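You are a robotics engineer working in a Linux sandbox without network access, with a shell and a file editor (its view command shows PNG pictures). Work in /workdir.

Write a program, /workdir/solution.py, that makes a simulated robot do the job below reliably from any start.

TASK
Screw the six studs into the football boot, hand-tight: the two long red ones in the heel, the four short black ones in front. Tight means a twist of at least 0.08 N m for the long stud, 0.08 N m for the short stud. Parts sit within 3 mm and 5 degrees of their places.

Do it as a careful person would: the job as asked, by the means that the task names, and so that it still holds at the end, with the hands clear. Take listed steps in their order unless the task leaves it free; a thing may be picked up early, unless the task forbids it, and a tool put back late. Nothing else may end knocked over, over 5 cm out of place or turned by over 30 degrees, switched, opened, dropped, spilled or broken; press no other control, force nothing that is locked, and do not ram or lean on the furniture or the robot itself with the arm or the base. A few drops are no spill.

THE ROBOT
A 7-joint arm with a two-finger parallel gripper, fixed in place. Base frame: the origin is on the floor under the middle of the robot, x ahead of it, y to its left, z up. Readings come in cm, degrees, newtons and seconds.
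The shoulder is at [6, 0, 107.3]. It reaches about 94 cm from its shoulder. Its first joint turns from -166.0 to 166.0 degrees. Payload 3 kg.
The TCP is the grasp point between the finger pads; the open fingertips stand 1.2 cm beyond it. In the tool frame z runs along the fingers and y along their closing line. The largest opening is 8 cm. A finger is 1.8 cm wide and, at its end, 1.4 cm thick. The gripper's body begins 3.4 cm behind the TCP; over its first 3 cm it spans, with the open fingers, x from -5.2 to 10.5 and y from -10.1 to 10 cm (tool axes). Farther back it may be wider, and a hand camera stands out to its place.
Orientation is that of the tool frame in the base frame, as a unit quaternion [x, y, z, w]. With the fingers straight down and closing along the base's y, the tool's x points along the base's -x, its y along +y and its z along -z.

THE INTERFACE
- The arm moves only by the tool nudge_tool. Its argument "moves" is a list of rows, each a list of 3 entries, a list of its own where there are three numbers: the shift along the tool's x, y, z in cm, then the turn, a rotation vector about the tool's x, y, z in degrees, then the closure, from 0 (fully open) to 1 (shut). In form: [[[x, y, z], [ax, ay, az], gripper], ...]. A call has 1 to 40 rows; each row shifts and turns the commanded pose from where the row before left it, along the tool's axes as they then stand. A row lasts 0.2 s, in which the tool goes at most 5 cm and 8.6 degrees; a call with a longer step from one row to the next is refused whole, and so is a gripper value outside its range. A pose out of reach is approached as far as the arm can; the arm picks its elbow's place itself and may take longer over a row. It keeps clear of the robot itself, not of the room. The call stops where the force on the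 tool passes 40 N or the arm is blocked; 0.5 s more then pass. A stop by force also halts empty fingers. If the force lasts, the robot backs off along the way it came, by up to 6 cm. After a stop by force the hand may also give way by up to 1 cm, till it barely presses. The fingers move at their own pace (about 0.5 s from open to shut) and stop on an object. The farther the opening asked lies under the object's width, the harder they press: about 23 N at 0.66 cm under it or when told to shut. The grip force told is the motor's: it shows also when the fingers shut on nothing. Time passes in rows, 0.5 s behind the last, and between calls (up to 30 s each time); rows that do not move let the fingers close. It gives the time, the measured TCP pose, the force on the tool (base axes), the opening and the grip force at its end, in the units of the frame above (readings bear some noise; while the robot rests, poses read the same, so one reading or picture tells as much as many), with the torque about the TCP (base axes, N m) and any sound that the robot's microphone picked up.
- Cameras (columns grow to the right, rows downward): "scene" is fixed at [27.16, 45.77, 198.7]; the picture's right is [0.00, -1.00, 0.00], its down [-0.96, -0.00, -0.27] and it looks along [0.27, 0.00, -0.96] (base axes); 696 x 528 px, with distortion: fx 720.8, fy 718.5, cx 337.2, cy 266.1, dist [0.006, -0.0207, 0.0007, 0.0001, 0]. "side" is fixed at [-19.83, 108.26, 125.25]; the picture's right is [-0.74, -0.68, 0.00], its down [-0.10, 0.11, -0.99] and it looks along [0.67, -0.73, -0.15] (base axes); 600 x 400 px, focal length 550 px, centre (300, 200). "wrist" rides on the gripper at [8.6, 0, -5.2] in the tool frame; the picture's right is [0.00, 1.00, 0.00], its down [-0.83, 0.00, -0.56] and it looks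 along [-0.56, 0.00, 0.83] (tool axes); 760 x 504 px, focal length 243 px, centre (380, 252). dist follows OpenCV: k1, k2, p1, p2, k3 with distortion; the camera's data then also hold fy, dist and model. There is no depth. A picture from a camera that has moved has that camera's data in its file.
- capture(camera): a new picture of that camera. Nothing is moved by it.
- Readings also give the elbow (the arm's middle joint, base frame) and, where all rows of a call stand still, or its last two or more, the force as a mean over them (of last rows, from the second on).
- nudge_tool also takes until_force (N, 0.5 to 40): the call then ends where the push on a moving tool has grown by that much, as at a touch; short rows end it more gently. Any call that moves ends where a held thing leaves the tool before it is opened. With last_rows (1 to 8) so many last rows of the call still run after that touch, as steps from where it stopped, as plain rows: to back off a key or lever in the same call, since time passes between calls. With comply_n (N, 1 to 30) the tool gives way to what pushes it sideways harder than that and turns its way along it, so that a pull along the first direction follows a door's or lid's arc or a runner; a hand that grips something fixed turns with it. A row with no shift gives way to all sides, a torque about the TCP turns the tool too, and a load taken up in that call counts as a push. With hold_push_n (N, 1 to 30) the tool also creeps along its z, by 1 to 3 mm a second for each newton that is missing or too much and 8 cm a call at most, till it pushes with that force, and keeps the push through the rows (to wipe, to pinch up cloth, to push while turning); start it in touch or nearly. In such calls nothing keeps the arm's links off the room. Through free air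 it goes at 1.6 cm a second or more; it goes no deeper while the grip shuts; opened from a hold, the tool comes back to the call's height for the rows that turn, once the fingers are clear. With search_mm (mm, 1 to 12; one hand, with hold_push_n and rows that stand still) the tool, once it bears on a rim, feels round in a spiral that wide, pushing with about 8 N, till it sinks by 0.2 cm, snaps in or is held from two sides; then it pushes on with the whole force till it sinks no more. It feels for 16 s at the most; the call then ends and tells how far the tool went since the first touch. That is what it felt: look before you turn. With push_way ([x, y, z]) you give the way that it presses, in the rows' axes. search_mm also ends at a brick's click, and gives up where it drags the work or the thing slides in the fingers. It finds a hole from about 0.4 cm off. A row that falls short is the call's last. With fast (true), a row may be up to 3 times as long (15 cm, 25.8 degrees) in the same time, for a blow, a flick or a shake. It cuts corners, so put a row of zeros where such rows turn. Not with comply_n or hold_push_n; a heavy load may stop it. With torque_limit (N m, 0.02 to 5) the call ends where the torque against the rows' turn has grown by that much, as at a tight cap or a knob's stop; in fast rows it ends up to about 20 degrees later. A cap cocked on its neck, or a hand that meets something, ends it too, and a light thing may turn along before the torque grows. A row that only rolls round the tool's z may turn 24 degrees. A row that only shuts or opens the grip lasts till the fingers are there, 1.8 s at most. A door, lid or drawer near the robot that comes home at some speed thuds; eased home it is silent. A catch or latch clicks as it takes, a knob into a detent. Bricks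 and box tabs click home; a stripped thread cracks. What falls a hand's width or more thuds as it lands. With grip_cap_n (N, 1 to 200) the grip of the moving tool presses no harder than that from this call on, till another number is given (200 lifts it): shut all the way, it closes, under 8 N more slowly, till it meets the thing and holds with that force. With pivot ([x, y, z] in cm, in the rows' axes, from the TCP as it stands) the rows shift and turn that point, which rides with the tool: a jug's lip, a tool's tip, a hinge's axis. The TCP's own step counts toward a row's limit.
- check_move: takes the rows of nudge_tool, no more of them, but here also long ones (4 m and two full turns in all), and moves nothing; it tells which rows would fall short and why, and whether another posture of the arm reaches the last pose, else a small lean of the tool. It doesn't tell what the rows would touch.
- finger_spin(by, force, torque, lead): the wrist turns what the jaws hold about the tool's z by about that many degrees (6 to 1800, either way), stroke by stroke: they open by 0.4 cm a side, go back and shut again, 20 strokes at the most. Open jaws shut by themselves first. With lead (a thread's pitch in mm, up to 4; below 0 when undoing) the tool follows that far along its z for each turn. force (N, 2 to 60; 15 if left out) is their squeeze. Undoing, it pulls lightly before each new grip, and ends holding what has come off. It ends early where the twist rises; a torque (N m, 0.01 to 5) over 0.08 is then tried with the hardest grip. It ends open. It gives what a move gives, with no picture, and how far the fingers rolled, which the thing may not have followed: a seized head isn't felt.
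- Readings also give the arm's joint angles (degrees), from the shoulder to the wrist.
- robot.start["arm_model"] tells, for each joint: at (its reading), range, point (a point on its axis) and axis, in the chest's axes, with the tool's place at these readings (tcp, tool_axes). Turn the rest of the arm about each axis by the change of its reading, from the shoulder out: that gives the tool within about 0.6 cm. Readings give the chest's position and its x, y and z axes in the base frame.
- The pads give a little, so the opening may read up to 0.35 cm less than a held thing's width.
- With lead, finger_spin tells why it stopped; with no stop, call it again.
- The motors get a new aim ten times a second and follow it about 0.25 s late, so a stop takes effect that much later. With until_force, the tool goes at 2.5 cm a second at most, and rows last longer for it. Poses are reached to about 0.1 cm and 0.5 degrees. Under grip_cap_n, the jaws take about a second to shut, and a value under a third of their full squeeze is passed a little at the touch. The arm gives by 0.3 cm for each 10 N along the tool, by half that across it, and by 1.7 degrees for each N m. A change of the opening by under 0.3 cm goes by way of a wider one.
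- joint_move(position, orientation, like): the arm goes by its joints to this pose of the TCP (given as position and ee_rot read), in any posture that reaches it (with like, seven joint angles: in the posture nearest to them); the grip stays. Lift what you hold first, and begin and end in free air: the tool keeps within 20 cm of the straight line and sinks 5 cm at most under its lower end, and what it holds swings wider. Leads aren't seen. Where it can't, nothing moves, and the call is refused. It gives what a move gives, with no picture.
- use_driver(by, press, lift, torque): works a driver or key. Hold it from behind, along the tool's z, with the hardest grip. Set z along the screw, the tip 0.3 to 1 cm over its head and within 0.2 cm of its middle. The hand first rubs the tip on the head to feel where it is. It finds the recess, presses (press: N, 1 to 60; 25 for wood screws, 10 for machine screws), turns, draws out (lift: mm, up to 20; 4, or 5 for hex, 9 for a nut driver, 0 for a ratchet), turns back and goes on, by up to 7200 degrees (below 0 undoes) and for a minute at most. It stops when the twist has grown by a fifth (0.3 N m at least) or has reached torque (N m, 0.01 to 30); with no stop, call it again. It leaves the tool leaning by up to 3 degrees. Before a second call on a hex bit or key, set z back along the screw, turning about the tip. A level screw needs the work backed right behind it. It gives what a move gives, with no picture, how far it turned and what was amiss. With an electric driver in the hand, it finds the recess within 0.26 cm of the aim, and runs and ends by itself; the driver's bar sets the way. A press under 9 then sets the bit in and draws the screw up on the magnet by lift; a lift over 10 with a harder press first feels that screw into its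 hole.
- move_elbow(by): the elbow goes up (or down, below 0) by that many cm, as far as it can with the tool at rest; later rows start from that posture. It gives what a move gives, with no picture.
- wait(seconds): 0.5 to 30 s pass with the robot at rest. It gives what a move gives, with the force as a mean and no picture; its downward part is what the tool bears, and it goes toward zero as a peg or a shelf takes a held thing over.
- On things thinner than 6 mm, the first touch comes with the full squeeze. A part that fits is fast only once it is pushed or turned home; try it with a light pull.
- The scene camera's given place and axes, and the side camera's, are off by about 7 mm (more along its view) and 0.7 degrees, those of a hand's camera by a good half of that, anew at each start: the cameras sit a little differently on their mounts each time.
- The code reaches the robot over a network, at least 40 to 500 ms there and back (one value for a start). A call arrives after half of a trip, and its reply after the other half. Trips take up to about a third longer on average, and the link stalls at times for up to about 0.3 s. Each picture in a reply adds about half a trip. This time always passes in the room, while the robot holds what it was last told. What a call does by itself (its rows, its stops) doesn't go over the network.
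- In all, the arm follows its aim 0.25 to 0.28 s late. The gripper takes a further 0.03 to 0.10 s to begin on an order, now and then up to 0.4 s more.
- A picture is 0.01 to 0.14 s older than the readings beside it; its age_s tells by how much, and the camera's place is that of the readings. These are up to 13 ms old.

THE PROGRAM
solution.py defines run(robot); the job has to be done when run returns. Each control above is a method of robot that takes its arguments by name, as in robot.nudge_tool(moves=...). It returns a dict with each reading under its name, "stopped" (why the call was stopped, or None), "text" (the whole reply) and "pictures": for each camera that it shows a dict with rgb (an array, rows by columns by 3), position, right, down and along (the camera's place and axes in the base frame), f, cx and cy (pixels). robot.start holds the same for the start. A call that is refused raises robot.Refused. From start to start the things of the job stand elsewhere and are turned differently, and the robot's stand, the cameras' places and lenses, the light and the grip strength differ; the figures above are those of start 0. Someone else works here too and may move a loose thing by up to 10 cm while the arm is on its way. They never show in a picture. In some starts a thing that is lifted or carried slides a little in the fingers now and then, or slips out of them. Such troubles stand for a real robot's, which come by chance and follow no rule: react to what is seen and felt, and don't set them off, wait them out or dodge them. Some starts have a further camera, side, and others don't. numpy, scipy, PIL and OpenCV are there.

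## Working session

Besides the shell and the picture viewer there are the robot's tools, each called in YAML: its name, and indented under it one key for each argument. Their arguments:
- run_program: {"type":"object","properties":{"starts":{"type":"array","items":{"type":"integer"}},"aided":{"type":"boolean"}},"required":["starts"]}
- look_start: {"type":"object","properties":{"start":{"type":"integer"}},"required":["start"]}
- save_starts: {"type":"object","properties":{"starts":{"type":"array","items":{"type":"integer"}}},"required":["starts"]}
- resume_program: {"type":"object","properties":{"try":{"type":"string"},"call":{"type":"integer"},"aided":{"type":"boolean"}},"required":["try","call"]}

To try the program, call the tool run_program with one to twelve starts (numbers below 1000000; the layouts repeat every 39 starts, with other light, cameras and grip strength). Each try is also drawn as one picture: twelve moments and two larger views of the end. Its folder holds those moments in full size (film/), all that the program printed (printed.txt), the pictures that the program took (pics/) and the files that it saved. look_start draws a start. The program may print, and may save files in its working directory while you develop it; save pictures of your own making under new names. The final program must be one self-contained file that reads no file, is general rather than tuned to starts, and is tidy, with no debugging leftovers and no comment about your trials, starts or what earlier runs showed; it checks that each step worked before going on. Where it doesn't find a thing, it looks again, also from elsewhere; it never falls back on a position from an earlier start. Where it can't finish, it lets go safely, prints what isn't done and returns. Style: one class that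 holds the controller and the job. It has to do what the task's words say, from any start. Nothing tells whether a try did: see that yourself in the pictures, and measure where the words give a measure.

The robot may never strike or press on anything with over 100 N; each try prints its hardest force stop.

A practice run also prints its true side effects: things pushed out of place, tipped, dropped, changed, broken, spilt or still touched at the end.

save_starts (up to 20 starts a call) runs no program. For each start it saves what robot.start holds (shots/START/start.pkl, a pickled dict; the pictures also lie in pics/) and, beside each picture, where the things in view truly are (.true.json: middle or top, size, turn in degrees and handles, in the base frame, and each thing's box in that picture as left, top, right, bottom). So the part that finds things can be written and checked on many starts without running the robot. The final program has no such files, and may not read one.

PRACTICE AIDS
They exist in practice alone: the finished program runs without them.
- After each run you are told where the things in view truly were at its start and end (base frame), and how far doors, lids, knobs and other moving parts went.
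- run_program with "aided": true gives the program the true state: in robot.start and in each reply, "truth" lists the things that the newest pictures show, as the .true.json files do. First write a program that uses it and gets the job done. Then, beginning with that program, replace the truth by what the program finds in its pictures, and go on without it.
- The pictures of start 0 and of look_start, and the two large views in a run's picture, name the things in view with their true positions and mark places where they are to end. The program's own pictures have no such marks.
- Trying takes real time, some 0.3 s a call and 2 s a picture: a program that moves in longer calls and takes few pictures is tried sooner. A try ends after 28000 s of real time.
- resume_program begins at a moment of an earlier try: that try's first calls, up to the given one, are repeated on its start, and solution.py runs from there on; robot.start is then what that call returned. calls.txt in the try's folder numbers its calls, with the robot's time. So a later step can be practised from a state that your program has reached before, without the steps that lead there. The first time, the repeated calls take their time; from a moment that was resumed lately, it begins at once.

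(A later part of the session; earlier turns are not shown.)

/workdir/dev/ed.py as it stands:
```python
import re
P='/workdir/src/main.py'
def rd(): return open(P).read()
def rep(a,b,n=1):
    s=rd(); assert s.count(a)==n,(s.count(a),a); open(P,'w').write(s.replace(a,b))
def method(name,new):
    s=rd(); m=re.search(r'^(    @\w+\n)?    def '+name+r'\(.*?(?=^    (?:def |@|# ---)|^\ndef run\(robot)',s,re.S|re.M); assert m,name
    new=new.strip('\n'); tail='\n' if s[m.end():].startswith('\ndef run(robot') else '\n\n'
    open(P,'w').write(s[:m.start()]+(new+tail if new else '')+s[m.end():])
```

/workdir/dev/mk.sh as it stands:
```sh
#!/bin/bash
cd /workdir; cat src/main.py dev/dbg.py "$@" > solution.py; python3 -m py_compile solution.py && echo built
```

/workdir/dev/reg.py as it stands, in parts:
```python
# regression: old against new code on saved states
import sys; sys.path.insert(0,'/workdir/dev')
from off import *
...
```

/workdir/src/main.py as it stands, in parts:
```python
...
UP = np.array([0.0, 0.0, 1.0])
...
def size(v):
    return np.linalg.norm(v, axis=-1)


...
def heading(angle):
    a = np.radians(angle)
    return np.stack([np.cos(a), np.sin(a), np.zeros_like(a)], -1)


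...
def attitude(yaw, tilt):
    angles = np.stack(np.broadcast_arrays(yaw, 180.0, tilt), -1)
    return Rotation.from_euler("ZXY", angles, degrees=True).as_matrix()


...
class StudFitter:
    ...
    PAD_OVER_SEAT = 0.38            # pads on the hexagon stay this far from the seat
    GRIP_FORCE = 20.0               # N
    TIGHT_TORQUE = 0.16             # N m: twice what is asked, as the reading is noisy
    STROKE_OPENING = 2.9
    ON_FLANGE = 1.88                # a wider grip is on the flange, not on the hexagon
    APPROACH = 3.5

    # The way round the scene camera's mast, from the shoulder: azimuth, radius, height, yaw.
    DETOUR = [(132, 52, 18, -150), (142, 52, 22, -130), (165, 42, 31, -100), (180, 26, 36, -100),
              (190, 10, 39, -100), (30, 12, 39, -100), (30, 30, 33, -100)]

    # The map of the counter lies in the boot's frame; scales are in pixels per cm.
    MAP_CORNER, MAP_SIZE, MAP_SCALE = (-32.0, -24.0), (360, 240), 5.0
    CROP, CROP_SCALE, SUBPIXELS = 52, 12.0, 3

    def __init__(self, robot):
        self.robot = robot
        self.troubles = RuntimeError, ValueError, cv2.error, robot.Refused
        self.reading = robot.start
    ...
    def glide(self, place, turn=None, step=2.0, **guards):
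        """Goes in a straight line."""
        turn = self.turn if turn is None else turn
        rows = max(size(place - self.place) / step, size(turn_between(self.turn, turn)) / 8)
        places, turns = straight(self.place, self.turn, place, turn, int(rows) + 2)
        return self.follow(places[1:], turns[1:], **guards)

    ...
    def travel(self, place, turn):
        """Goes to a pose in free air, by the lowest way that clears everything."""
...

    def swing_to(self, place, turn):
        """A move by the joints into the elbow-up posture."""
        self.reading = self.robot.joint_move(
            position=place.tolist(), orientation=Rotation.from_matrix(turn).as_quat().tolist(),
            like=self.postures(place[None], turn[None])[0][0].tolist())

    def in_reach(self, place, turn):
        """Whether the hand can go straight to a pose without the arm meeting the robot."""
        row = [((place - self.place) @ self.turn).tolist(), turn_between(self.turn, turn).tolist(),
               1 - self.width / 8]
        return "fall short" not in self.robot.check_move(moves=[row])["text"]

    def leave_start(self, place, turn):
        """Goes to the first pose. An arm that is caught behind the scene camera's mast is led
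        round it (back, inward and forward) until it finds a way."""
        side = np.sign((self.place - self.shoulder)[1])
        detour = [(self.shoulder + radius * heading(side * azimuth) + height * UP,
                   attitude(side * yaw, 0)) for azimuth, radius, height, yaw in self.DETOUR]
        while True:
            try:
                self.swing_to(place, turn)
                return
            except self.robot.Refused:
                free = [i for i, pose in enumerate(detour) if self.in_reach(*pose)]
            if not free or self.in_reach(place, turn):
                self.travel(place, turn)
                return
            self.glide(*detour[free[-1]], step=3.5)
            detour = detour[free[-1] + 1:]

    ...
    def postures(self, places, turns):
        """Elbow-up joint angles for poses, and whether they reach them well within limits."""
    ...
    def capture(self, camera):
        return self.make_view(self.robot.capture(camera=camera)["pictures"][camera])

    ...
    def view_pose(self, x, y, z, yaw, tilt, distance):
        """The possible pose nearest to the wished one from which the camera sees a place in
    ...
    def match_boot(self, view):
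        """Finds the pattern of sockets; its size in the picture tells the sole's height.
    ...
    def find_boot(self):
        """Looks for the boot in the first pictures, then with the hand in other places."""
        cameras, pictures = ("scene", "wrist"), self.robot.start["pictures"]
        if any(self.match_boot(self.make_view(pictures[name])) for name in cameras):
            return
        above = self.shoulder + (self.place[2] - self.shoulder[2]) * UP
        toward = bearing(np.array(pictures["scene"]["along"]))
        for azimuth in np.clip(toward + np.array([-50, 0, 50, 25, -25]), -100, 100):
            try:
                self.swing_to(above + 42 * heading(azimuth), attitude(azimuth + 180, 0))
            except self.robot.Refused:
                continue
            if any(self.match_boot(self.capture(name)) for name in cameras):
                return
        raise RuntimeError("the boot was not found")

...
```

run_program:
  starts: [517,56,10,361,94,95,400,212,91]

```text
start 517: the program ran to its end; ended at 21 s after 28 calls; force stops 0; side effects: none; picture: runs/030_start517/film.png
truly, at the start (base frame, cm): long stud middle [6.0, 72.3, 92.3], turned -51.0 degrees; long stud middle [18.6, 56.8, 92.3], turned -51.0 degrees; short stud middle [-1.6, 81.1, 91.0], turned 153.0 degrees; short stud middle [9.1, 68.4, 92.0], turned -51.0 degrees; short stud middle [12.3, 64.6, 92.0], turned -51.0 degrees; short stud middle [15.4, 60.7, 92.0], turned -51.0 degrees
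truly, at the end (base frame, cm): long stud middle [6.0, 72.3, 92.3], turned -51.0 degrees; long stud middle [18.6, 56.8, 92.3], turned -51.0 degrees; short stud middle [-1.6, 81.1, 91.0], turned 153.0 degrees; short stud middle [9.1, 68.4, 92.0], turned -51.0 degrees; short stud middle [12.3, 64.6, 92.0], turned -51.0 degrees; short stud middle [15.4, 60.7, 92.0], turned -51.0 degrees; stud block middle [10.7, 66.5, 90.8], turned -51.0 degrees; leaflet middle [29.4, 96.2, 103.3], turned -41.0 degrees
done [] calls 28 clock 20.4

start 56: the program ran to its end; ended at 15 s after 20 calls; force stops 0; side effects: none; picture: runs/030_start56/film.png
truly, at the start (base frame, cm): long stud middle [6.8, 62.2, 92.3], turned -42.0 degrees; long stud middle [27.5, 41.0, 91.2], turned 159.0 degrees; short stud middle [3.1, 65.6, 92.0], turned -42.0 degrees; short stud middle [10.5, 58.9, 92.0], turned -42.0 degrees; short stud middle [14.2, 55.5, 92.0], turned -42.0 degrees; short stud middle [17.9, 52.1, 92.0], turned -42.0 degrees
truly, at the end (base frame, cm): long stud middle [6.8, 62.2, 92.3], turned -42.0 degrees; long stud middle [27.5, 41.0, 91.2], turned 159.0 degrees; short stud middle [3.1, 65.6, 92.0], turned -42.0 degrees; short stud middle [10.5, 58.9, 92.0], turned -42.0 degrees; short stud middle [14.2, 55.5, 92.0], turned -42.0 degrees; short stud middle [17.9, 52.1, 92.0], turned -42.0 degrees; stud block middle [12.4, 57.2, 90.8], turned -42.0 degrees; leaflet middle [23.5, 87.2, 103.3], turned -45.0 degrees
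truly, parts that move: soap dispenser pump slides from 0 (shut) to 13 (open) mm: -0 at the start, -0 to -0 on the way, -0 at the end
done [] calls 20 clock 14.8

start 10: the program ran to its end; ended at 15 s after 20 calls; force stops 0; side effects: none; picture: runs/030_start10/film.png
truly, at the start (base frame, cm): long stud middle [6.0, 72.3, 92.3], turned -51.0 degrees; long stud middle [18.6, 56.8, 92.3], turned -51.0 degrees; short stud middle [-1.6, 81.1, 91.0], turned 153.0 degrees; short stud middle [9.1, 68.4, 92.0], turned -51.0 degrees; short stud middle [12.3, 64.6, 92.0], turned -51.0 degrees; short stud middle [15.4, 60.7, 92.0], turned -51.0 degrees
truly, at the end (base frame, cm): long stud middle [6.0, 72.3, 92.3], turned -51.0 degrees; long stud middle [18.6, 56.8, 92.3], turned -51.0 degrees; short stud middle [-1.6, 81.1, 91.0], turned 153.0 degrees; short stud middle [9.1, 68.4, 92.0], turned -51.0 degrees; short stud middle [12.3, 64.6, 92.0], turned -51.0 degrees; short stud middle [15.4, 60.7, 92.0], turned -51.0 degrees; stud block middle [10.7, 66.5, 90.8], turned -51.0 degrees; leaflet middle [29.4, 96.2, 103.3], turned -41.0 degrees
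truly, parts that move: soap dispenser pump slides from 0 (shut) to 13 (open) mm: -0 at the start, -0 to -0 on the way, -0 at the end
done [] calls 20 clock 14.5

start 361: the program ran to its end; ended at 19 s after 20 calls; force stops 0; side effects: none; picture: runs/030_start361/film.png
truly, at the start (base frame, cm): long stud middle [6.0, 72.3, 92.3], turned -51.0 degrees; long stud middle [18.6, 56.8, 92.3], turned -51.0 degrees; short stud middle [-1.6, 81.1, 91.0], turned 153.0 degrees; short stud middle [9.1, 68.4, 92.0], turned -51.0 degrees; short stud middle [12.3, 64.6, 92.0], turned -51.0 degrees; short stud middle [15.4, 60.7, 92.0], turned -51.0 degrees
truly, at the end (base frame, cm): long stud middle [6.0, 72.3, 92.3], turned -51.0 degrees; long stud middle [18.6, 56.8, 92.3], turned -51.0 degrees; short stud middle [-1.6, 81.1, 91.0], turned 153.0 degrees; short stud middle [9.1, 68.4, 92.0], turned -51.0 degrees; short stud middle [12.3, 64.6, 92.0], turned -51.0 degrees; short stud middle [15.4, 60.7, 92.0], turned -51.0 degrees; stud block middle [10.7, 66.5, 90.8], turned -51.0 degrees; leaflet middle [29.4, 96.2, 103.3], turned -41.0 degrees
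truly, parts that move: soap dispenser pump slides from 0 (shut) to 13 (open) mm: -0 at the start, -0 to -0 on the way, -0 at the end
done [] calls 20 clock 18.9

start 94: the program ran to its end; ended at 17 s after 28 calls; force stops 0; side effects: none; picture: runs/030_start94/film.png
truly, at the start (base frame, cm): long stud middle [14.5, 62.8, 92.3], turned -46.0 degrees; long stud middle [32.0, 44.5, 91.2], turned 130.0 degrees; short stud middle [11.1, 66.4, 92.0], turned -46.0 degrees; short stud middle [18.0, 59.2, 92.0], turned -46.0 degrees; short stud middle [21.5, 55.6, 92.0], turned -46.0 degrees; short stud middle [26.9, 43.9, 90.9], turned 128.0 degrees
truly, at the end (base frame, cm): long stud middle [14.5, 62.8, 92.3], turned -46.0 degrees; long stud middle [32.0, 44.5, 91.2], turned 130.0 degrees; short stud middle [11.1, 66.4, 92.0], turned -46.0 degrees; short stud middle [18.0, 59.2, 92.0], turned -46.0 degrees; short stud middle [21.5, 55.6, 92.0], turned -46.0 degrees; short stud middle [26.9, 43.9, 90.9], turned 128.0 degrees; stud block middle [19.8, 57.4, 90.8], turned -46.0 degrees; leaflet middle [30.0, 91.5, 103.3], turned -47.0 degrees
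truly, parts that move: soap dispenser pump slides from 0 (shut) to 13 (open) mm: -0 at the start, -0 to -0 on the way, -0 at the end
done [] calls 28 clock 16.9

start 95: the program ran to its end; ended at 18 s after 22 calls; force stops 0; side effects: none; picture: runs/030_start95/film.png
truly, at the start (base frame, cm): long stud middle [6.8, 62.2, 92.3], turned -42.0 degrees; long stud middle [27.5, 41.0, 91.2], turned 159.0 degrees; short stud middle [3.1, 65.6, 92.0], turned -42.0 degrees; short stud middle [10.5, 58.9, 92.0], turned -42.0 degrees; short stud middle [14.2, 55.5, 92.0], turned -42.0 degrees; short stud middle [17.9, 52.1, 92.0], turned -42.0 degrees
truly, at the end (base frame, cm): long stud middle [6.8, 62.2, 92.3], turned -42.0 degrees; long stud middle [27.5, 41.0, 91.2], turned 159.0 degrees; short stud middle [3.1, 65.6, 92.0], turned -42.0 degrees; short stud middle [10.5, 58.9, 92.0], turned -42.0 degrees; short stud middle [14.2, 55.5, 92.0], turned -42.0 degrees; short stud middle [17.9, 52.1, 92.0], turned -42.0 degrees; stud block middle [12.4, 57.2, 90.8], turned -42.0 degrees; leaflet middle [23.5, 87.2, 103.3], turned -45.0 degrees
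truly, parts that move: soap dispenser pump slides from 0 (shut) to 13 (open) mm: -0 at the start, -0 to -0 on the way, -0 at the end
done [] calls 22 clock 17.5

start 400: the program ran to its end; ended at 4 s after 10 calls; force stops 0; side effects: none; picture: runs/030_start400/film.png
truly, at the start (base frame, cm): long stud middle [6.0, 72.3, 92.3], turned -51.0 degrees; long stud middle [18.6, 56.8, 92.3], turned -51.0 degrees; short stud middle [-1.6, 81.1, 91.0], turned 153.0 degrees; short stud middle [9.1, 68.4, 92.0], turned -51.0 degrees; short stud middle [12.3, 64.6, 92.0], turned -51.0 degrees; short stud middle [15.4, 60.7, 92.0], turned -51.0 degrees
truly, at the end (base frame, cm): long stud middle [6.0, 72.3, 92.3], turned -51.0 degrees; long stud middle [18.6, 56.8, 92.3], turned -51.0 degrees; short stud middle [-1.6, 81.1, 91.0], turned 153.0 degrees; short stud middle [9.1, 68.4, 92.0], turned -51.0 degrees; short stud middle [12.3, 64.6, 92.0], turned -51.0 degrees; short stud middle [15.4, 60.7, 92.0], turned -51.0 degrees
.follow(places[1:], turns[1:], **guards)
           ~~~~~~~~~~~^^^^^^^^^^^^^^^^^^^^^^^^^^^^^^^^^
  File "solution.py", line 172, in follow
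    return self.nudge(zip(shifts, turn_between(turns[:-1], turns[1:])), **guards)
           ~~~~~~~~~~^^^^^^^^^^^^^^^^^^^^^^^^^^^^^^^^^^^^^^^^^^^^^^^^^^^^^^^^^^^^
  File "solution.py", line 165, in nudge
    raise RuntimeError(stopped)
RuntimeError: stopped in row 2: the arm was blocked (arm near the robot's body); the commanded pose is now the measured one
done [] calls 10 clock 3.9

start 212: the program ran to its end; ended at 12 s after 28 calls; force stops 0; side effects: none; picture: runs/030_start212/film.png
truly, at the start (base frame, cm): long stud middle [6.8, 62.2, 92.3], turned -42.0 degrees; long stud middle [27.5, 41.0, 91.2], turned 159.0 degrees; short stud middle [3.1, 65.6, 92.0], turned -42.0 degrees; short stud middle [10.5, 58.9, 92.0], turned -42.0 degrees; short stud middle [14.2, 55.5, 92.0], turned -42.0 degrees; short stud middle [17.9, 52.1, 92.0], turned -42.0 degrees
truly, at the end (base frame, cm): long stud middle [6.8, 62.2, 92.3], turned -42.0 degrees; long stud middle [27.5, 41.0, 91.2], turned 159.0 degrees; short stud middle [3.1, 65.6, 92.0], turned -42.0 degrees; short stud middle [10.5, 58.9, 92.0], turned -42.0 degrees; short stud middle [14.2, 55.5, 92.0], turned -42.0 degrees; short stud middle [17.9, 52.1, 92.0], turned -42.0 degrees
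Traceback (most recent call last):
  File "solution.py", line 1542, in run
    DEV(F) if 'DEV' in globals() else F.run()
    ~~~^^^
  File "solution.py", line 1557, in DEV
    F.travel(*F.view_pose(9, -3, 0, 0, 0, 26))
    ~~~~~~~~^^^^^^^^^^^^^^^^^^^^^^^^^^^^^^^^^^
  File "solution.py", line 238, in travel
    raise RuntimeError("the arm fell short of its aim")
RuntimeError: the arm fell short of its aim
done [] calls 28 clock 11.5

start 91: the program ran to its end; ended at 9 s after 13 calls; force stops 0; side effects: none; picture: runs/030_start91/film.png
truly, at the start (base frame, cm): long stud middle [21.6, 57.6, 91.2], turned 39.0 degrees; long stud middle [43.5, 55.3, 92.3], turned 2.0 degrees; short stud middle [10.9, 69.6, 91.0], turned 81.0 degrees; short stud middle [28.5, 54.8, 92.0], turned 2.0 degrees; short stud middle [33.5, 55.0, 92.0], turned 2.0 degrees; short stud middle [38.5, 55.1, 92.0], turned 2.0 degrees
truly, at the end (base frame, cm): long stud middle [21.6, 57.6, 91.2], turned 39.0 degrees; long stud middle [43.5, 55.3, 92.3], turned 2.0 degrees; short stud middle [10.9, 69.6, 91.0], turned 81.0 degrees; short stud middle [28.5, 54.8, 92.0], turned 2.0 degrees; short stud middle [33.5, 55.0, 92.0], turned 2.0 degrees; short stud middle [38.5, 55.1, 92.0], turned 2.0 degrees; stud block middle [31.0, 54.9, 90.8], turned 2.0 degrees; leaflet middle [6.3, 86.9, 103.3], turned 0.0 degrees
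truly, parts that move: soap dispenser pump slides from 0 (shut) to 13 (open) mm: -0 at the start, -0 to -0 on the way, -0 at the end
done [] calls 13 clock 9.1
```

```bash
cd /workdir; for s in 400 212 517 95 94 361; do echo == $s; grep -v "^ *File\|^    [a-zA-Z~]" runs/030_start$s/log.txt | awk '/reach/{printf "%s", substr($NF,1,1); next}{print}' | cut -c1-200; done
```

```text
== 400
   #1 joint_move REFUSED it found no way there; nothing moved
TFFFFFFF   #10 t4 nudge r5  p[-14.91, 34.91, 122.9] y-179 l-0.2 F[0.7, -0.1, 0.4] M0.06 o7.98 q3 49 q7 76 stopped in row 2: the arm was blocked (arm near the robot's body); the commanded pose is now t
Traceback (most recent call last):
RuntimeError: stopped in row 2: the arm was blocked (arm near the robot's body); the commanded pose is now the measured one
== 212
   #1 joint_move REFUSED it found no way there; nothing moved
TTFFFFFF   #10 t3 nudge r7  p[-34.87, 32.03, 129.41] y-130 l0.0 F[0.3, -0.7, 0.0] M0.02 o8.0 q3 69 q7 71  
   #11 joint_move REFUSED it found no way there; nothing moved
TFFFFF   #18 t6 nudge r7  p[-34.62, 10.49, 138.26] y-100 l0.0 F[0.7, -0.3, 0.6] M-0.04 o8.0 q3 48 q7 55  
   #19 joint_move REFUSED it found no way there; nothing moved
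TFFFF   #25 t8 nudge r6  p[-19.97, 0.32, 143.39] y-100 l0.1 F[-0.2, 0.0, 0.1] M0.03 o8.0 q3 26 q7 50  
   #26 t10 joint r0  p[-7.8, 1.28, 145.34] y-86 l3.9 F[0.0, 2.0, 0.2] M0.05 o8.0 q3 5 q7 10 the arm was blocked (arm near the robot's body); the commanded pose is now the measured one 
ARRIVED 58.28 [73.6, -60.8, 4.8, 98.3, 35.5, 146.8, 10.1]
   #27 t11 nudge r21  p[-8.64, 2.0, 145.14] y-87 l3.8 F[0.4, -0.4, 0.2] M0.04 o8.0 q3 6 q7 11  
   #28 t12 nudge r21  p[-8.64, 2.0, 145.14] y-87 l3.8 F[1.0, 0.0, -0.2] M0.0 o8.0 q3 6 q7 11  
Traceback (most recent call last):
RuntimeError: the arm fell short of its aim
== 517
   #1 joint_move REFUSED it found no way there; nothing moved
TTFFFFFF   #10 t5 nudge r7  p[-34.98, 32.03, 129.38] y-130 l-0.2 F[0.5, -0.6, 0.6] M0.04 o8.01 q3 61 q7 56  
   #11 joint_move REFUSED it found no way there; nothing moved
TFFFFF   #18 t10 nudge r7  p[-34.64, 10.88, 138.28] y-100 l0.0 F[0.1, 0.1, -0.4] M-0.02 o8.01 q3 45 q7 43  
   #19 joint_move REFUSED it found no way there; nothing moved
TTFFF   #25 t14 nudge r10  p[-3.69, -1.65, 146.12] y-100 l0.2 F[-0.2, -1.1, 0.6] M-0.03 o8.01 q3 8 q7 18  
   #26 t17 joint r0  p[13.91, 56.74, 125.25] y-135 l0.2 F[-0.1, 0.9, -0.1] M0.0 o8.01 q3 4 q7 38  
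ARRIVED 0.11 [78.6, 3.1, 3.5, 88.0, 0.0, 89.0, 37.6]
   #27 t18 nudge r3  p[17.6, 60.13, 117.81] y-135 l-0.1 F[0.0, -0.1, 0.2] M0.03 o8.01 q3 3 q7 35  
   #28 t20 nudge r7  p[0.92, 74.78, 109.01] y-156 l1.7 F[1.3, -0.4, 0.2] M0.01 o8.01 q3 6 q7 71  
SECOND [90.2, 42.6, 6.1, 52.7, -2.5, 85.5, 70.6]
== 95
   #1 joint_move REFUSED it found no way there; nothing moved
TFFFFFFF   #10 t4 nudge r4  p[-28.74, 38.71, 125.45] y-150 l0.1 F[0.8, -0.3, -0.7] M0.0 o7.99 q3 68 q7 79  
   #11 joint_move REFUSED it found no way there; nothing moved
TTFFFFF   #19 t9 nudge r9  p[-34.81, 10.9, 138.37] y-100 l0.1 F[0.6, -0.4, 0.3] M0.03 o7.99 q3 38 q7 34  
   #20 t13 joint r0  p[14.11, 51.6, 123.1] y-135 l-0.1 F[0.3, -0.9, -1.5] M0.0 o7.99 q3 1 q7 36  
ARRIVED 0.03 [79.8, -7.0, 1.3, 103.0, 0.0, 83.9, 35.7]
   #21 t14 nudge r3  p[17.55, 55.0, 115.73] y-135 l0.3 F[0.8, -0.5, -0.1] M0.0 o7.99 q3 1 q7 33  
   #22 t18 nudge r7  p[3.8, 70.89, 107.4] y-155 l12.0 F[0.7, -0.7, 0.2] M-0.02 o7.99 q3 6 q7 64  
SECOND [84.5, 34.3, 6.3, 68.5, 7.5, 82.3, 63.5]
== 94
   #1 joint_move REFUSED it found no way there; nothing moved
TTFFFFFF   #10 t4 nudge r7  p[-35.08, 32.05, 129.27] y-130 l-0.2 F[-0.3, -0.1, -0.2] M-0.01 o8.02 q3 45 q7 46  
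   #11 joint_move REFUSED it found no way there; nothing moved
TFFFFF   #18 t7 nudge r7  p[-34.5, 10.76, 138.26] y-100 l-0.1 F[-1.2, 0.6, 0.2] M0.0 o8.02 q3 31 q7 28  
   #19 joint_move REFUSED it found no way there; nothing moved
TTFFF   #25 t11 nudge r10  p[-3.84, -1.64, 146.39] y-100 l0.2 F[-0.4, -1.3, 0.1] M0.02 o8.02 q3 6 q7 -5  
   #26 t13 joint r0  p[18.57, 53.59, 125.52] y-135 l0.1 F[-0.6, 0.8, 0.2] M-0.02 o8.02 q3 3 q7 32  
ARRIVED 0.04 [73.7, -1.1, 3.0, 92.8, 0.2, 88.4, 32.0]
   #27 t15 nudge r3  p[22.14, 57.0, 118.12] y-135 l0.0 F[1.2, 0.7, 0.2] M0.01 o8.02 q3 3 q7 30  
   #28 t17 nudge r7  p[8.28, 72.95, 109.69] y-155 l11.4 F[0.5, -0.1, 0.2] M0.02 o8.02 q3 4 q7 62  
SECOND [83.2, 42.3, 4.1, 51.5, 7.2, 91.9, 61.6]
== 361
   #1 joint_move REFUSED it found no way there; nothing moved
TTTFFFFF   #10 t7 nudge r11  p[-34.68, 10.92, 138.37] y-100 l-0.2 F[0.4, 0.3, 0.6] M0.03 o8.0 q3 49 q7 52  
   #11 joint_move REFUSED it found no way there; nothing moved
TFFFF   #17 t11 nudge r6  p[-19.99, -0.06, 143.09] y-100 l0.1 F[-0.2, -0.7, 0.0] M-0.02 o8.0 q3 26 q7 48  
   #18 t14 joint r0  p[15.06, 57.17, 123.42] y-135 l0.4 F[0.0, 0.3, 0.0] M0.01 o8.0 q3 2 q7 36  
ARRIVED 0.11 [78.6, 3.8, 2.5, 89.7, 0.1, 86.7, 36.0]
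   #19 t16 nudge r3  p[18.43, 60.94, 116.05] y-135 l-0.3 F[0.1, 0.1, 1.4] M0.03 o8.0 q3 2 q7 34  
   #20 t19 nudge r7  p[2.23, 75.27, 106.68] y-155 l1.9 F[0.4, -0.2, -0.5] M-0.01 o8.0 q3 5 q7 69  
SECOND [89.6, 43.6, 5.1, 54.3, -1.8, 83.1, 68.7]
```

```bash
cd /workdir; cat > dev/probe.py <<'E'

def DEV(F):
    F.find_boot()
    def tell():
        print('   q', F.reading['joint angles'], 'elbow', F.reading['elbow'])
    tell()
    p0 = F.place
    for d in ([-2,0,0],[-5,0,0],[-10,0,0],[-16,0,0]):
        for _ in range(4):
            try:
                F.glide(p0 + d, step=0.5); tell(); break
            except RuntimeError as e:
                tell()
    for azimuth, radius, height, yaw in F.DETOUR[1:]:
        for _ in range(4):
            try:
                F.glide(F.shoulder + radius * heading(azimuth) + height * UP, attitude(yaw, 0), step=2); tell(); break
            except RuntimeError as e:
                tell()
    F.swing_to(*F.view_pose(9, -3, 0, 0, 0, 35)); tell()
E
dev/mk.sh dev/probe.py
```

```text
built
```

run_program:
  starts: [400,212]

```text
start 400: the program ran to its end; ended at 29 s after 11 calls; force stops 0; side effects: none; picture: runs/031_start400/film.png
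truly, at the start (base frame, cm): long stud middle [6.0, 72.3, 92.3], turned -51.0 degrees; long stud middle [18.6, 56.8, 92.3], turned -51.0 degrees; short stud middle [-1.6, 81.1, 91.0], turned 153.0 degrees; short stud middle [9.1, 68.4, 92.0], turned -51.0 degrees; short stud middle [12.3, 64.6, 92.0], turned -51.0 degrees; short stud middle [15.4, 60.7, 92.0], turned -51.0 degrees
truly, at the end (base frame, cm): long stud middle [6.0, 72.3, 92.3], turned -51.0 degrees; long stud middle [18.6, 56.8, 92.3], turned -51.0 degrees; short stud middle [-1.6, 81.1, 91.0], turned 153.0 degrees; short stud middle [9.1, 68.4, 92.0], turned -51.0 degrees; short stud middle [12.3, 64.6, 92.0], turned -51.0 degrees; short stud middle [15.4, 60.7, 92.0], turned -51.0 degrees; stud block middle [10.7, 66.5, 90.8], turned -51.0 degrees
done [] calls 11 clock 28.9

start 212: the program ran to its end; ended at 27 s after 11 calls; force stops 0; side effects: none; picture: runs/031_start212/film.png
truly, at the start (base frame, cm): long stud middle [6.8, 62.2, 92.3], turned -42.0 degrees; long stud middle [27.5, 41.0, 91.2], turned 159.0 degrees; short stud middle [3.1, 65.6, 92.0], turned -42.0 degrees; short stud middle [10.5, 58.9, 92.0], turned -42.0 degrees; short stud middle [14.2, 55.5, 92.0], turned -42.0 degrees; short stud middle [17.9, 52.1, 92.0], turned -42.0 degrees
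truly, at the end (base frame, cm): long stud middle [6.8, 62.2, 92.3], turned -42.0 degrees; long stud middle [27.5, 41.0, 91.2], turned 159.0 degrees; short stud middle [3.1, 65.6, 92.0], turned -42.0 degrees; short stud middle [10.5, 58.9, 92.0], turned -42.0 degrees; short stud middle [14.2, 55.5, 92.0], turned -42.0 degrees; short stud middle [17.9, 52.1, 92.0], turned -42.0 degrees; stud block middle [12.4, 57.2, 90.8], turned -42.0 degrees
done [] calls 11 clock 27.1
```

```bash
cd /workdir; for s in 400 212; do echo == $s; cut -c1-170 runs/031_start$s/log.txt | paste - - | sed 's/F\[[^]]*\] M[^ ]* o[^ ]*//' | cut -c1-260; done
```

```text
== 400
   q [49.7, -49.2, 45.8, 121.2, 33.1, 96.5, 87.8] elbow [-11.81, -11.64, 132.29]	   #1 t2 nudge r4  p[-16.24, 34.78, 122.73] y-180 l-0.1  q3 48 q7 90  
   q [49.6, -48.9, 47.7, 119.7, 34.1, 96.6, 89.9] elbow [-12.03, -10.94, 132.15]	   #2 t4 nudge r7  p[-19.58, 34.73, 122.83] y-180 l-0.1  q3 52 q7 91  
   q [46.1, -51.0, 51.5, 116.3, 38.0, 98.9, 91.3] elbow [-13.68, -10.85, 131.38]	   #3 t7 nudge r10  p[-24.11, 34.79, 122.95] y-180 l0.0  q3 56 q7 96  
   q [44.7, -49.8, 56.1, 111.3, 40.0, 99.3, 96.2] elbow [-14.0, -10.16, 130.96]	   #4 t10 nudge r13  p[-30.4, 34.79, 122.66] y-180 l0.0  q3 63 q7 103  
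   q [41.4, -48.3, 63.4, 104.0, 42.5, 99.5, 103.0] elbow [-14.52, -8.24, 131.07]	   #5 t12 nudge r7  p[-34.94, 31.91, 129.38] y-130 l-0.0  q3 68 q7 68  
   q [46.1, -34.6, 67.9, 90.0, 32.5, 102.2, 67.7] elbow [-10.24, -5.75, 135.0]	   #6 t15 nudge r12  p[-34.55, 11.02, 138.3] y-100 l-0.0  q3 49 q7 53  
   q [74.7, -41.2, 48.6, 86.7, 34.1, 118.7, 53.1] elbow [-4.4, -14.63, 134.82]	   #7 t18 nudge r10  p[-19.98, 0.24, 143.32] y-100 l0.2  q3 26 q7 48  
   q [89.5, -54.7, 25.7, 92.1, 30.7, 135.4, 47.8] elbow [2.07, -21.38, 131.45]	   #8 t20 nudge r9  p[-3.88, -1.8, 146.5] y-100 l-0.2  q3 9 q7 36  
   q [99.3, -58.0, 9.3, 91.1, 13.8, 145.6, 35.5] elbow [8.3, -22.51, 131.03]	   #9 t23 nudge r11  p[16.52, 5.83, 146.28] y-100 l0.1  q3 -11 q7 16  
   q [114.9, -56.9, -11.3, 91.5, -15.9, 143.8, 16.0] elbow [16.77, -19.67, 131.5]	   #10 t26 nudge r10  p[31.85, 15.07, 140.25] y-100 l0.1  q3 -30 q7 3  
   q [126.2, -58.6, -30.2, 95.6, -36.0, 133.2, 3.1] elbow [23.08, -16.02, 130.01]	   #11 t29 joint r0  p[15.52, 57.14, 124.48] y-136 l0.2  q3 -4 q7 36  
   q [84.7, 4.3, -4.3, 87.6, 0.3, 88.4, 36.2] elbow [7.48, 10.7, 137.91]	
== 212
   q [43.6, -40.3, 48.7, 106.1, 29.7, 101.4, 91.0] elbow [-10.13, -6.33, 134.96]	   #1 t2 nudge r5  p[-16.96, 38.17, 128.92] y-180 l-0.0  q3 51 q7 93  
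   q [43.3, -39.9, 50.8, 104.4, 30.5, 101.6, 93.2] elbow [-10.03, -6.39, 134.98]	   #2 t4 nudge r7  p[-20.01, 38.13, 128.93] y-180 l-0.0  q3 54 q7 97  
   q [42.4, -39.2, 54.2, 101.6, 31.6, 101.8, 96.6] elbow [-10.59, -5.8, 134.56]	   #3 t6 nudge r10  p[-25.04, 38.42, 128.97] y-180 l0.0  q3 62 q7 102  
   q [39.1, -37.2, 61.5, 95.7, 32.9, 102.0, 102.4] elbow [-11.0, -4.39, 134.77]	   #4 t9 nudge r12  p[-31.09, 38.05, 128.75] y-180 l-0.0  q3 71 q7 109  
   q [34.1, -36.1, 70.6, 88.4, 34.8, 102.6, 109.0] elbow [-11.81, -2.71, 134.5]	   #5 t11 nudge r7  p[-35.0, 32.03, 129.43] y-130 l0.1  q3 69 q7 71  
   q [49.4, -29.5, 69.1, 90.1, 28.0, 99.9, 70.9] elbow [-8.42, -5.09, 136.32]	   #6 t14 nudge r12  p[-34.53, 10.82, 138.34] y-100 l-0.2  q3 48 q7 55  
   q [78.3, -39.2, 48.2, 87.3, 31.9, 117.0, 55.1] elbow [-3.26, -14.3, 135.43]	   #7 t17 nudge r10  p[-20.0, 0.12, 143.29] y-100 l0.1  q3 26 q7 50  
   q [92.3, -53.6, 26.1, 92.3, 29.6, 134.4, 50.1] elbow [2.93, -21.21, 132.07]	   #8 t19 nudge r9  p[-3.85, -1.72, 146.49] y-100 l0.1  q3 9 q7 39  
   q [102.9, -57.4, 9.3, 91.4, 13.6, 145.0, 39.1] elbow [9.66, -21.8, 130.97]	   #9 t22 nudge r11  p[16.42, 6.03, 146.19] y-100 l0.2  q3 -11 q7 20  
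   q [119.2, -57.5, -11.2, 91.5, -16.4, 144.5, 19.6] elbow [18.17, -18.53, 131.03]	   #10 t25 nudge r10  p[32.02, 14.82, 140.29] y-100 l-0.0  q3 -30 q7 6  
   q [130.2, -60.7, -29.5, 95.0, -37.9, 135.6, 5.7] elbow [24.69, -15.94, 128.9]	   #11 t27 joint r0  p[15.45, 50.32, 124.01] y-135 l0.3  q3 2 q7 34  
   q [77.6, -8.4, 1.6, 103.2, 0.4, 85.4, 34.0] elbow [6.34, 3.42, 139.72]	
```

```bash
cd /workdir; python3 - <<'E'
import sys; sys.path.insert(0,'/workdir/dev')
from ed import *
method('swing_to', '''    def swing_to(self, place, turn):
        """A move by the joints into the elbow-up posture; tells whether it got there."""
        try:
            self.reading = self.robot.joint_move(
                position=place.tolist(), orientation=Rotation.from_matrix(turn).as_quat().tolist(),
                like=self.postures(place[None], turn[None])[0][0].tolist())
        except self.robot.Refused:
            return False
        return size(place - self.place) < 3
''')
method('leave_start', '''    def come_forward(self):
        """Brings the hand in front of the shoulder. An arm that is hooked behind the scene
        camera's mast is slowly drawn back off it, and led round it."""
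        poses = [(self.shoulder + radius * heading(azimuth) + height * UP, attitude(yaw, 0))
                 for azimuth, radius, height, yaw in self.DETOUR]
        if not self.in_reach(*poses[-1]):
            self.glide(np.r_[self.shoulder[0] - 37, self.place[1:]], step=0.5)
            for pose in poses[:-1]:
                self.glide(*pose)
        self.glide(*poses[-1])

    def leave_start(self, place, turn):
        """Goes to the first pose: by the joints, else straight, else from further forward."""
        for _ in range(4):
            try:
                if self.swing_to(place, turn):
                    return
                if self.in_reach(place, turn):
                    self.travel(place, turn)
                    return
                self.come_forward()
            except RuntimeError as trouble:
                print("On the way to the boot:", trouble)
        self.travel(place, turn)
''')
rep('''    DETOUR = [(132, 52, 18, -150), (142, 52, 22, -130), (165, 42, 31, -100), (180, 26, 36, -100),
              (190, 10, 39, -100), (30, 12, 39, -100), (30, 30, 33, -100)]
''','''    DETOUR = [(142, 52, 22, -130), (165, 42, 31, -100), (180, 26, 36, -100),
              (190, 10, 39, -100), (30, 12, 39, -100), (30, 30, 33, -100)]
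''')
rep('''            try:
                self.swing_to(above + 42 * heading(azimuth), attitude(azimuth + 180, 0))
            except self.robot.Refused:
                continue
            if any(self.match_boot(self.capture(name)) for name in cameras):
''','''            if not self.swing_to(above + 42 * heading(azimuth), attitude(azimuth + 180, 0)):
                self.come_forward()
            if any(self.match_boot(self.capture(name)) for name in cameras):
''')
E
cat > dev/probe.py <<'E'

def DEV(F):
    F.find_boot()
    place, turn = F.view_pose(9, -3, 0, 0, 0, 35)
    F.leave_start(place, turn)
    print('ARRIVED', size(F.place - place).round(2), F.reading['joint angles'])
E
dev/mk.sh dev/probe.py; diff src/main_022.py src/main.py
```

```text
built
109a110,113
>     # The way round the scene camera's mast, from the shoulder: azimuth, radius, height, yaw.
>     DETOUR = [(142, 52, 22, -130), (165, 42, 31, -100), (180, 26, 36, -100),
>               (190, 10, 39, -100), (30, 12, 39, -100), (30, 30, 33, -100)]
> 
237,240c241,265
<         """A move by the joints into the elbow-up posture."""
<         self.reading = self.robot.joint_move(
<             position=place.tolist(), orientation=Rotation.from_matrix(turn).as_quat().tolist(),
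<             like=self.postures(place[None], turn[None])[0][0].tolist())
---
>         """A move by the joints into the elbow-up posture; tells whether it got there."""
>         try:
>             self.reading = self.robot.joint_move(
>                 position=place.tolist(), orientation=Rotation.from_matrix(turn).as_quat().tolist(),
>                 like=self.postures(place[None], turn[None])[0][0].tolist())
>         except self.robot.Refused:
>             return False
>         return size(place - self.place) < 3
> 
>     def in_reach(self, place, turn):
>         """Whether the hand can go straight to a pose without the arm meeting the robot."""
>         row = [((place - self.place) @ self.turn).tolist(), turn_between(self.turn, turn).tolist(),
>                1 - self.width / 8]
>         return "fall short" not in self.robot.check_move(moves=[row])["text"]
> 
>     def come_forward(self):
>         """Brings the hand in front of the shoulder. An arm that is hooked behind the scene
>         camera's mast is slowly drawn back off it, and led round it."""
>         poses = [(self.shoulder + radius * heading(azimuth) + height * UP, attitude(yaw, 0))
>                  for azimuth, radius, height, yaw in self.DETOUR]
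>         if not self.in_reach(*poses[-1]):
>             self.glide(np.r_[self.shoulder[0] - 37, self.place[1:]], step=0.5)
>             for pose in poses[:-1]:
>                 self.glide(*pose)
>         self.glide(*poses[-1])
243,247c268,269
<         """Goes to the first pose. A hand that stands behind the shoulder and finds no way by
<         the joints is led round the scene camera's mast: back, inward and forward."""
<         x, y, _ = self.place - self.shoulder
<         for azimuth, radius, height in ((165, 42, 31), (180, 26, 36), (190, 10, 39),
<                                         (30, 12, 39), (30, 30, 33)):
---
>         """Goes to the first pose: by the joints, else straight, else from further forward."""
>         for _ in range(4):
249,255c271,278
<                 self.swing_to(place, turn)
<                 return
<             except self.robot.Refused:
<                 if x > -10:
<                     break
<                 self.glide(self.shoulder + radius * heading(np.sign(y) * azimuth) + height * UP,
<                            attitude(-100 * np.sign(y), 0), step=3.5)
---
>                 if self.swing_to(place, turn):
>                     return
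>                 if self.in_reach(place, turn):
>                     self.travel(place, turn)
>                     return
>                 self.come_forward()
>             except RuntimeError as trouble:
>                 print("On the way to the boot:", trouble)
527,530c550,551
<             try:
<                 self.swing_to(above + 42 * heading(azimuth), attitude(azimuth + 180, 0))
<             except self.robot.Refused:
<                 continue
---
>             if not self.swing_to(above + 42 * heading(azimuth), attitude(azimuth + 180, 0)):
>                 self.come_forward()
```

run_program:
  starts: [517,56,10,361,94,95,400,212,91,250,52,283]

```text
start 517: the program ran to its end; ended at 23 s after 11 calls; force stops 0; side effects: none; picture: runs/032_start517/film.png
truly, at the start (base frame, cm): long stud middle [6.0, 72.3, 92.3], turned -51.0 degrees; long stud middle [18.6, 56.8, 92.3], turned -51.0 degrees; short stud middle [-1.6, 81.1, 91.0], turned 153.0 degrees; short stud middle [9.1, 68.4, 92.0], turned -51.0 degrees; short stud middle [12.3, 64.6, 92.0], turned -51.0 degrees; short stud middle [15.4, 60.7, 92.0], turned -51.0 degrees
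truly, at the end (base frame, cm): long stud middle [6.0, 72.3, 92.3], turned -51.0 degrees; long stud middle [18.6, 56.8, 92.3], turned -51.0 degrees; short stud middle [-1.6, 81.1, 91.0], turned 153.0 degrees; short stud middle [9.1, 68.4, 92.0], turned -51.0 degrees; short stud middle [12.3, 64.6, 92.0], turned -51.0 degrees; short stud middle [15.4, 60.7, 92.0], turned -51.0 degrees; stud block middle [10.7, 66.5, 90.8], turned -51.0 degrees
done [] calls 11 clock 22.4

start 56: the program ran to its end; ended at 22 s after 11 calls; force stops 0; side effects: none; picture: runs/032_start56/film.png
truly, at the start (base frame, cm): long stud middle [6.8, 62.2, 92.3], turned -42.0 degrees; long stud middle [27.5, 41.0, 91.2], turned 159.0 degrees; short stud middle [3.1, 65.6, 92.0], turned -42.0 degrees; short stud middle [10.5, 58.9, 92.0], turned -42.0 degrees; short stud middle [14.2, 55.5, 92.0], turned -42.0 degrees; short stud middle [17.9, 52.1, 92.0], turned -42.0 degrees
truly, at the end (base frame, cm): long stud middle [6.8, 62.2, 92.3], turned -42.0 degrees; long stud middle [27.5, 41.0, 91.2], turned 159.0 degrees; short stud middle [3.1, 65.6, 92.0], turned -42.0 degrees; short stud middle [10.5, 58.9, 92.0], turned -42.0 degrees; short stud middle [14.2, 55.5, 92.0], turned -42.0 degrees; short stud middle [17.9, 52.1, 92.0], turned -42.0 degrees; stud block middle [12.4, 57.2, 90.8], turned -42.0 degrees; leaflet middle [23.5, 87.2, 103.3], turned -45.0 degrees
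done [] calls 11 clock 22.3

start 10: the program ran to its end; ended at 22 s after 11 calls; force stops 0; side effects: none; picture: runs/032_start10/film.png
truly, at the start (base frame, cm): long stud middle [6.0, 72.3, 92.3], turned -51.0 degrees; long stud middle [18.6, 56.8, 92.3], turned -51.0 degrees; short stud middle [-1.6, 81.1, 91.0], turned 153.0 degrees; short stud middle [9.1, 68.4, 92.0], turned -51.0 degrees; short stud middle [12.3, 64.6, 92.0], turned -51.0 degrees; short stud middle [15.4, 60.7, 92.0], turned -51.0 degrees
truly, at the end (base frame, cm): long stud middle [6.0, 72.3, 92.3], turned -51.0 degrees; long stud middle [18.6, 56.8, 92.3], turned -51.0 degrees; short stud middle [-1.6, 81.1, 91.0], turned 153.0 degrees; short stud middle [9.1, 68.4, 92.0], turned -51.0 degrees; short stud middle [12.3, 64.6, 92.0], turned -51.0 degrees; short stud middle [15.4, 60.7, 92.0], turned -51.0 degrees; stud block middle [10.7, 66.5, 90.8], turned -51.0 degrees
done [] calls 11 clock 21.6

start 361: the program ran to its end; ended at 25 s after 11 calls; force stops 0; side effects: none; picture: runs/032_start361/film.png
truly, at the start (base frame, cm): long stud middle [6.0, 72.3, 92.3], turned -51.0 degrees; long stud middle [18.6, 56.8, 92.3], turned -51.0 degrees; short stud middle [-1.6, 81.1, 91.0], turned 153.0 degrees; short stud middle [9.1, 68.4, 92.0], turned -51.0 degrees; short stud middle [12.3, 64.6, 92.0], turned -51.0 degrees; short stud middle [15.4, 60.7, 92.0], turned -51.0 degrees
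truly, at the end (base frame, cm): long stud middle [6.0, 72.3, 92.3], turned -51.0 degrees; long stud middle [18.6, 56.8, 92.3], turned -51.0 degrees; short stud middle [-1.6, 81.1, 91.0], turned 153.0 degrees; short stud middle [9.1, 68.4, 92.0], turned -51.0 degrees; short stud middle [12.3, 64.6, 92.0], turned -51.0 degrees; short stud middle [15.4, 60.7, 92.0], turned -51.0 degrees; stud block middle [10.7, 66.5, 90.8], turned -51.0 degrees
done [] calls 11 clock 25.1

start 94: the program ran to its end; ended at 24 s after 11 calls; force stops 0; side effects: none; picture: runs/032_start94/film.png
truly, at the start (base frame, cm): long stud middle [14.5, 62.8, 92.3], turned -46.0 degrees; long stud middle [32.0, 44.5, 91.2], turned 130.0 degrees; short stud middle [11.1, 66.4, 92.0], turned -46.0 degrees; short stud middle [18.0, 59.2, 92.0], turned -46.0 degrees; short stud middle [21.5, 55.6, 92.0], turned -46.0 degrees; short stud middle [26.9, 43.9, 90.9], turned 128.0 degrees
truly, at the end (base frame, cm): long stud middle [14.5, 62.8, 92.3], turned -46.0 degrees; long stud middle [32.0, 44.5, 91.2], turned 130.0 degrees; short stud middle [11.1, 66.4, 92.0], turned -46.0 degrees; short stud middle [18.0, 59.2, 92.0], turned -46.0 degrees; short stud middle [21.5, 55.6, 92.0], turned -46.0 degrees; short stud middle [26.9, 43.9, 90.9], turned 128.0 degrees; stud block middle [19.8, 57.4, 90.8], turned -46.0 degrees
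done [] calls 11 clock 24.2

start 95: the program ran to its end; ended at 25 s after 11 calls; force stops 0; side effects: none; picture: runs/032_start95/film.png
truly, at the start (base frame, cm): long stud middle [6.8, 62.2, 92.3], turned -42.0 degrees; long stud middle [27.5, 41.0, 91.2], turned 159.0 degrees; short stud middle [3.1, 65.6, 92.0], turned -42.0 degrees; short stud middle [10.5, 58.9, 92.0], turned -42.0 degrees; short stud middle [14.2, 55.5, 92.0], turned -42.0 degrees; short stud middle [17.9, 52.1, 92.0], turned -42.0 degrees
truly, at the end (base frame, cm): long stud middle [6.8, 62.2, 92.3], turned -42.0 degrees; long stud middle [27.5, 41.0, 91.2], turned 159.0 degrees; short stud middle [3.1, 65.6, 92.0], turned -42.0 degrees; short stud middle [10.5, 58.9, 92.0], turned -42.0 degrees; short stud middle [14.2, 55.5, 92.0], turned -42.0 degrees; short stud middle [17.9, 52.1, 92.0], turned -42.0 degrees; stud block middle [12.4, 57.2, 90.8], turned -42.0 degrees; leaflet middle [23.5, 87.2, 103.3], turned -45.0 degrees
done [] calls 11 clock 25.2

start 400: the program ran to its end; ended at 30 s after 15 calls; force stops 0; side effects: none; picture: runs/032_start400/film.png
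truly, at the start (base frame, cm): long stud middle [6.0, 72.3, 92.3], turned -51.0 degrees; long stud middle [18.6, 56.8, 92.3], turned -51.0 degrees; short stud middle [-1.6, 81.1, 91.0], turned 153.0 degrees; short stud middle [9.1, 68.4, 92.0], turned -51.0 degrees; short stud middle [12.3, 64.6, 92.0], turned -51.0 degrees; short stud middle [15.4, 60.7, 92.0], turned -51.0 degrees
truly, at the end (base frame, cm): long stud middle [6.0, 72.3, 92.3], turned -51.0 degrees; long stud middle [18.6, 56.8, 92.3], turned -51.0 degrees; short stud middle [-1.6, 81.1, 91.0], turned 153.0 degrees; short stud middle [9.1, 68.4, 92.0], turned -51.0 degrees; short stud middle [12.3, 64.6, 92.0], turned -51.0 degrees; short stud middle [15.4, 60.7, 92.0], turned -51.0 degrees; stud block middle [10.7, 66.5, 90.8], turned -51.0 degrees
done [] calls 15 clock 29.5

start 212: the program ran to its end; ended at 25 s after 11 calls; force stops 0; side effects: none; picture: runs/032_start212/film.png
truly, at the start (base frame, cm): long stud middle [6.8, 62.2, 92.3], turned -42.0 degrees; long stud middle [27.5, 41.0, 91.2], turned 159.0 degrees; short stud middle [3.1, 65.6, 92.0], turned -42.0 degrees; short stud middle [10.5, 58.9, 92.0], turned -42.0 degrees; short stud middle [14.2, 55.5, 92.0], turned -42.0 degrees; short stud middle [17.9, 52.1, 92.0], turned -42.0 degrees
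truly, at the end (base frame, cm): long stud middle [6.8, 62.2, 92.3], turned -42.0 degrees; long stud middle [27.5, 41.0, 91.2], turned 159.0 degrees; short stud middle [3.1, 65.6, 92.0], turned -42.0 degrees; short stud middle [10.5, 58.9, 92.0], turned -42.0 degrees; short stud middle [14.2, 55.5, 92.0], turned -42.0 degrees; short stud middle [17.9, 52.1, 92.0], turned -42.0 degrees; stud block middle [12.4, 57.2, 90.8], turned -42.0 degrees
done [] calls 11 clock 25.3

start 91: the program ran to its end; ended at 5 s after 4 calls; force stops 0; side effects: none; picture: runs/032_start91/film.png
truly, at the start (base frame, cm): long stud middle [21.6, 57.6, 91.2], turned 39.0 degrees; long stud middle [43.5, 55.3, 92.3], turned 2.0 degrees; short stud middle [10.9, 69.6, 91.0], turned 81.0 degrees; short stud middle [28.5, 54.8, 92.0], turned 2.0 degrees; short stud middle [33.5, 55.0, 92.0], turned 2.0 degrees; short stud middle [38.5, 55.1, 92.0], turned 2.0 degrees
truly, at the end (base frame, cm): long stud middle [21.6, 57.6, 91.2], turned 39.0 degrees; long stud middle [43.5, 55.3, 92.3], turned 2.0 degrees; short stud middle [10.9, 69.6, 91.0], turned 81.0 degrees; short stud middle [28.5, 54.8, 92.0], turned 2.0 degrees; short stud middle [33.5, 55.0, 92.0], turned 2.0 degrees; short stud middle [38.5, 55.1, 92.0], turned 2.0 degrees; stud block middle [31.0, 54.9, 90.8], turned 2.0 degrees
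done [] calls 4 clock 4.5

start 250: the program ran to its end; ended at 3 s after 1 calls; force stops 0; side effects: none; picture: runs/032_start250/film.png
truly, at the start (base frame, cm): long stud middle [14.6, 62.8, 92.3], turned -46.0 degrees; long stud middle [32.0, 44.5, 91.2], turned 130.0 degrees; short stud middle [11.1, 66.4, 92.0], turned -46.0 degrees; short stud middle [18.0, 59.2, 92.0], turned -46.0 degrees; short stud middle [21.5, 55.6, 92.0], turned -46.0 degrees; short stud middle [26.9, 43.9, 90.9], turned 128.0 degrees
truly, at the end (base frame, cm): long stud middle [14.6, 62.8, 92.3], turned -46.0 degrees; long stud middle [32.0, 44.5, 91.2], turned 130.0 degrees; short stud middle [11.1, 66.4, 92.0], turned -46.0 degrees; short stud middle [18.0, 59.2, 92.0], turned -46.0 degrees; short stud middle [21.5, 55.6, 92.0], turned -46.0 degrees; short stud middle [26.9, 43.9, 90.9], turned 128.0 degrees; stud block middle [19.8, 57.4, 90.8], turned -46.0 degrees
done [] calls 1 clock 2.9

start 52: the program ran to its end; ended at 4 s after 1 calls; force stops 0; side effects: none; picture: runs/032_start52/film.png
truly, at the start (base frame, cm): long stud middle [21.6, 57.6, 91.2], turned 39.0 degrees; long stud middle [43.5, 55.3, 92.3], turned 2.0 degrees; short stud middle [10.9, 69.6, 91.0], turned 81.0 degrees; short stud middle [28.5, 54.8, 92.0], turned 2.0 degrees; short stud middle [33.5, 55.0, 92.0], turned 2.0 degrees; short stud middle [38.5, 55.1, 92.0], turned 2.0 degrees
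truly, at the end (base frame, cm): long stud middle [21.6, 57.6, 91.2], turned 39.0 degrees; long stud middle [43.5, 55.3, 92.3], turned 2.0 degrees; short stud middle [10.9, 69.6, 91.0], turned 81.0 degrees; short stud middle [28.5, 54.8, 92.0], turned 2.0 degrees; short stud middle [33.5, 55.0, 92.0], turned 2.0 degrees; short stud middle [38.5, 55.1, 92.0], turned 2.0 degrees; stud block middle [31.0, 54.9, 90.8], turned 2.0 degrees
done [] calls 1 clock 4.3

start 283: the program ran to its end; ended at 2 s after 1 calls; force stops 0; side effects: none; picture: runs/032_start283/film.png
truly, at the start (base frame, cm): long stud middle [6.0, 72.3, 92.3], turned -51.0 degrees; long stud middle [18.6, 56.8, 92.3], turned -51.0 degrees; short stud middle [-1.5, 81.1, 91.0], turned 153.0 degrees; short stud middle [9.1, 68.4, 92.0], turned -51.0 degrees; short stud middle [12.3, 64.5, 92.0], turned -51.0 degrees; short stud middle [15.4, 60.7, 92.0], turned -51.0 degrees
truly, at the end (base frame, cm): long stud middle [6.0, 72.3, 92.3], turned -51.0 degrees; long stud middle [18.6, 56.8, 92.3], turned -51.0 degrees; short stud middle [-1.5, 81.1, 91.0], turned 153.0 degrees; short stud middle [9.1, 68.4, 92.0], turned -51.0 degrees; short stud middle [12.3, 64.5, 92.0], turned -51.0 degrees; short stud middle [15.4, 60.7, 92.0], turned -51.0 degrees; stud block middle [10.7, 66.5, 90.8], turned -51.0 degrees
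done [] calls 1 clock 2.4
```

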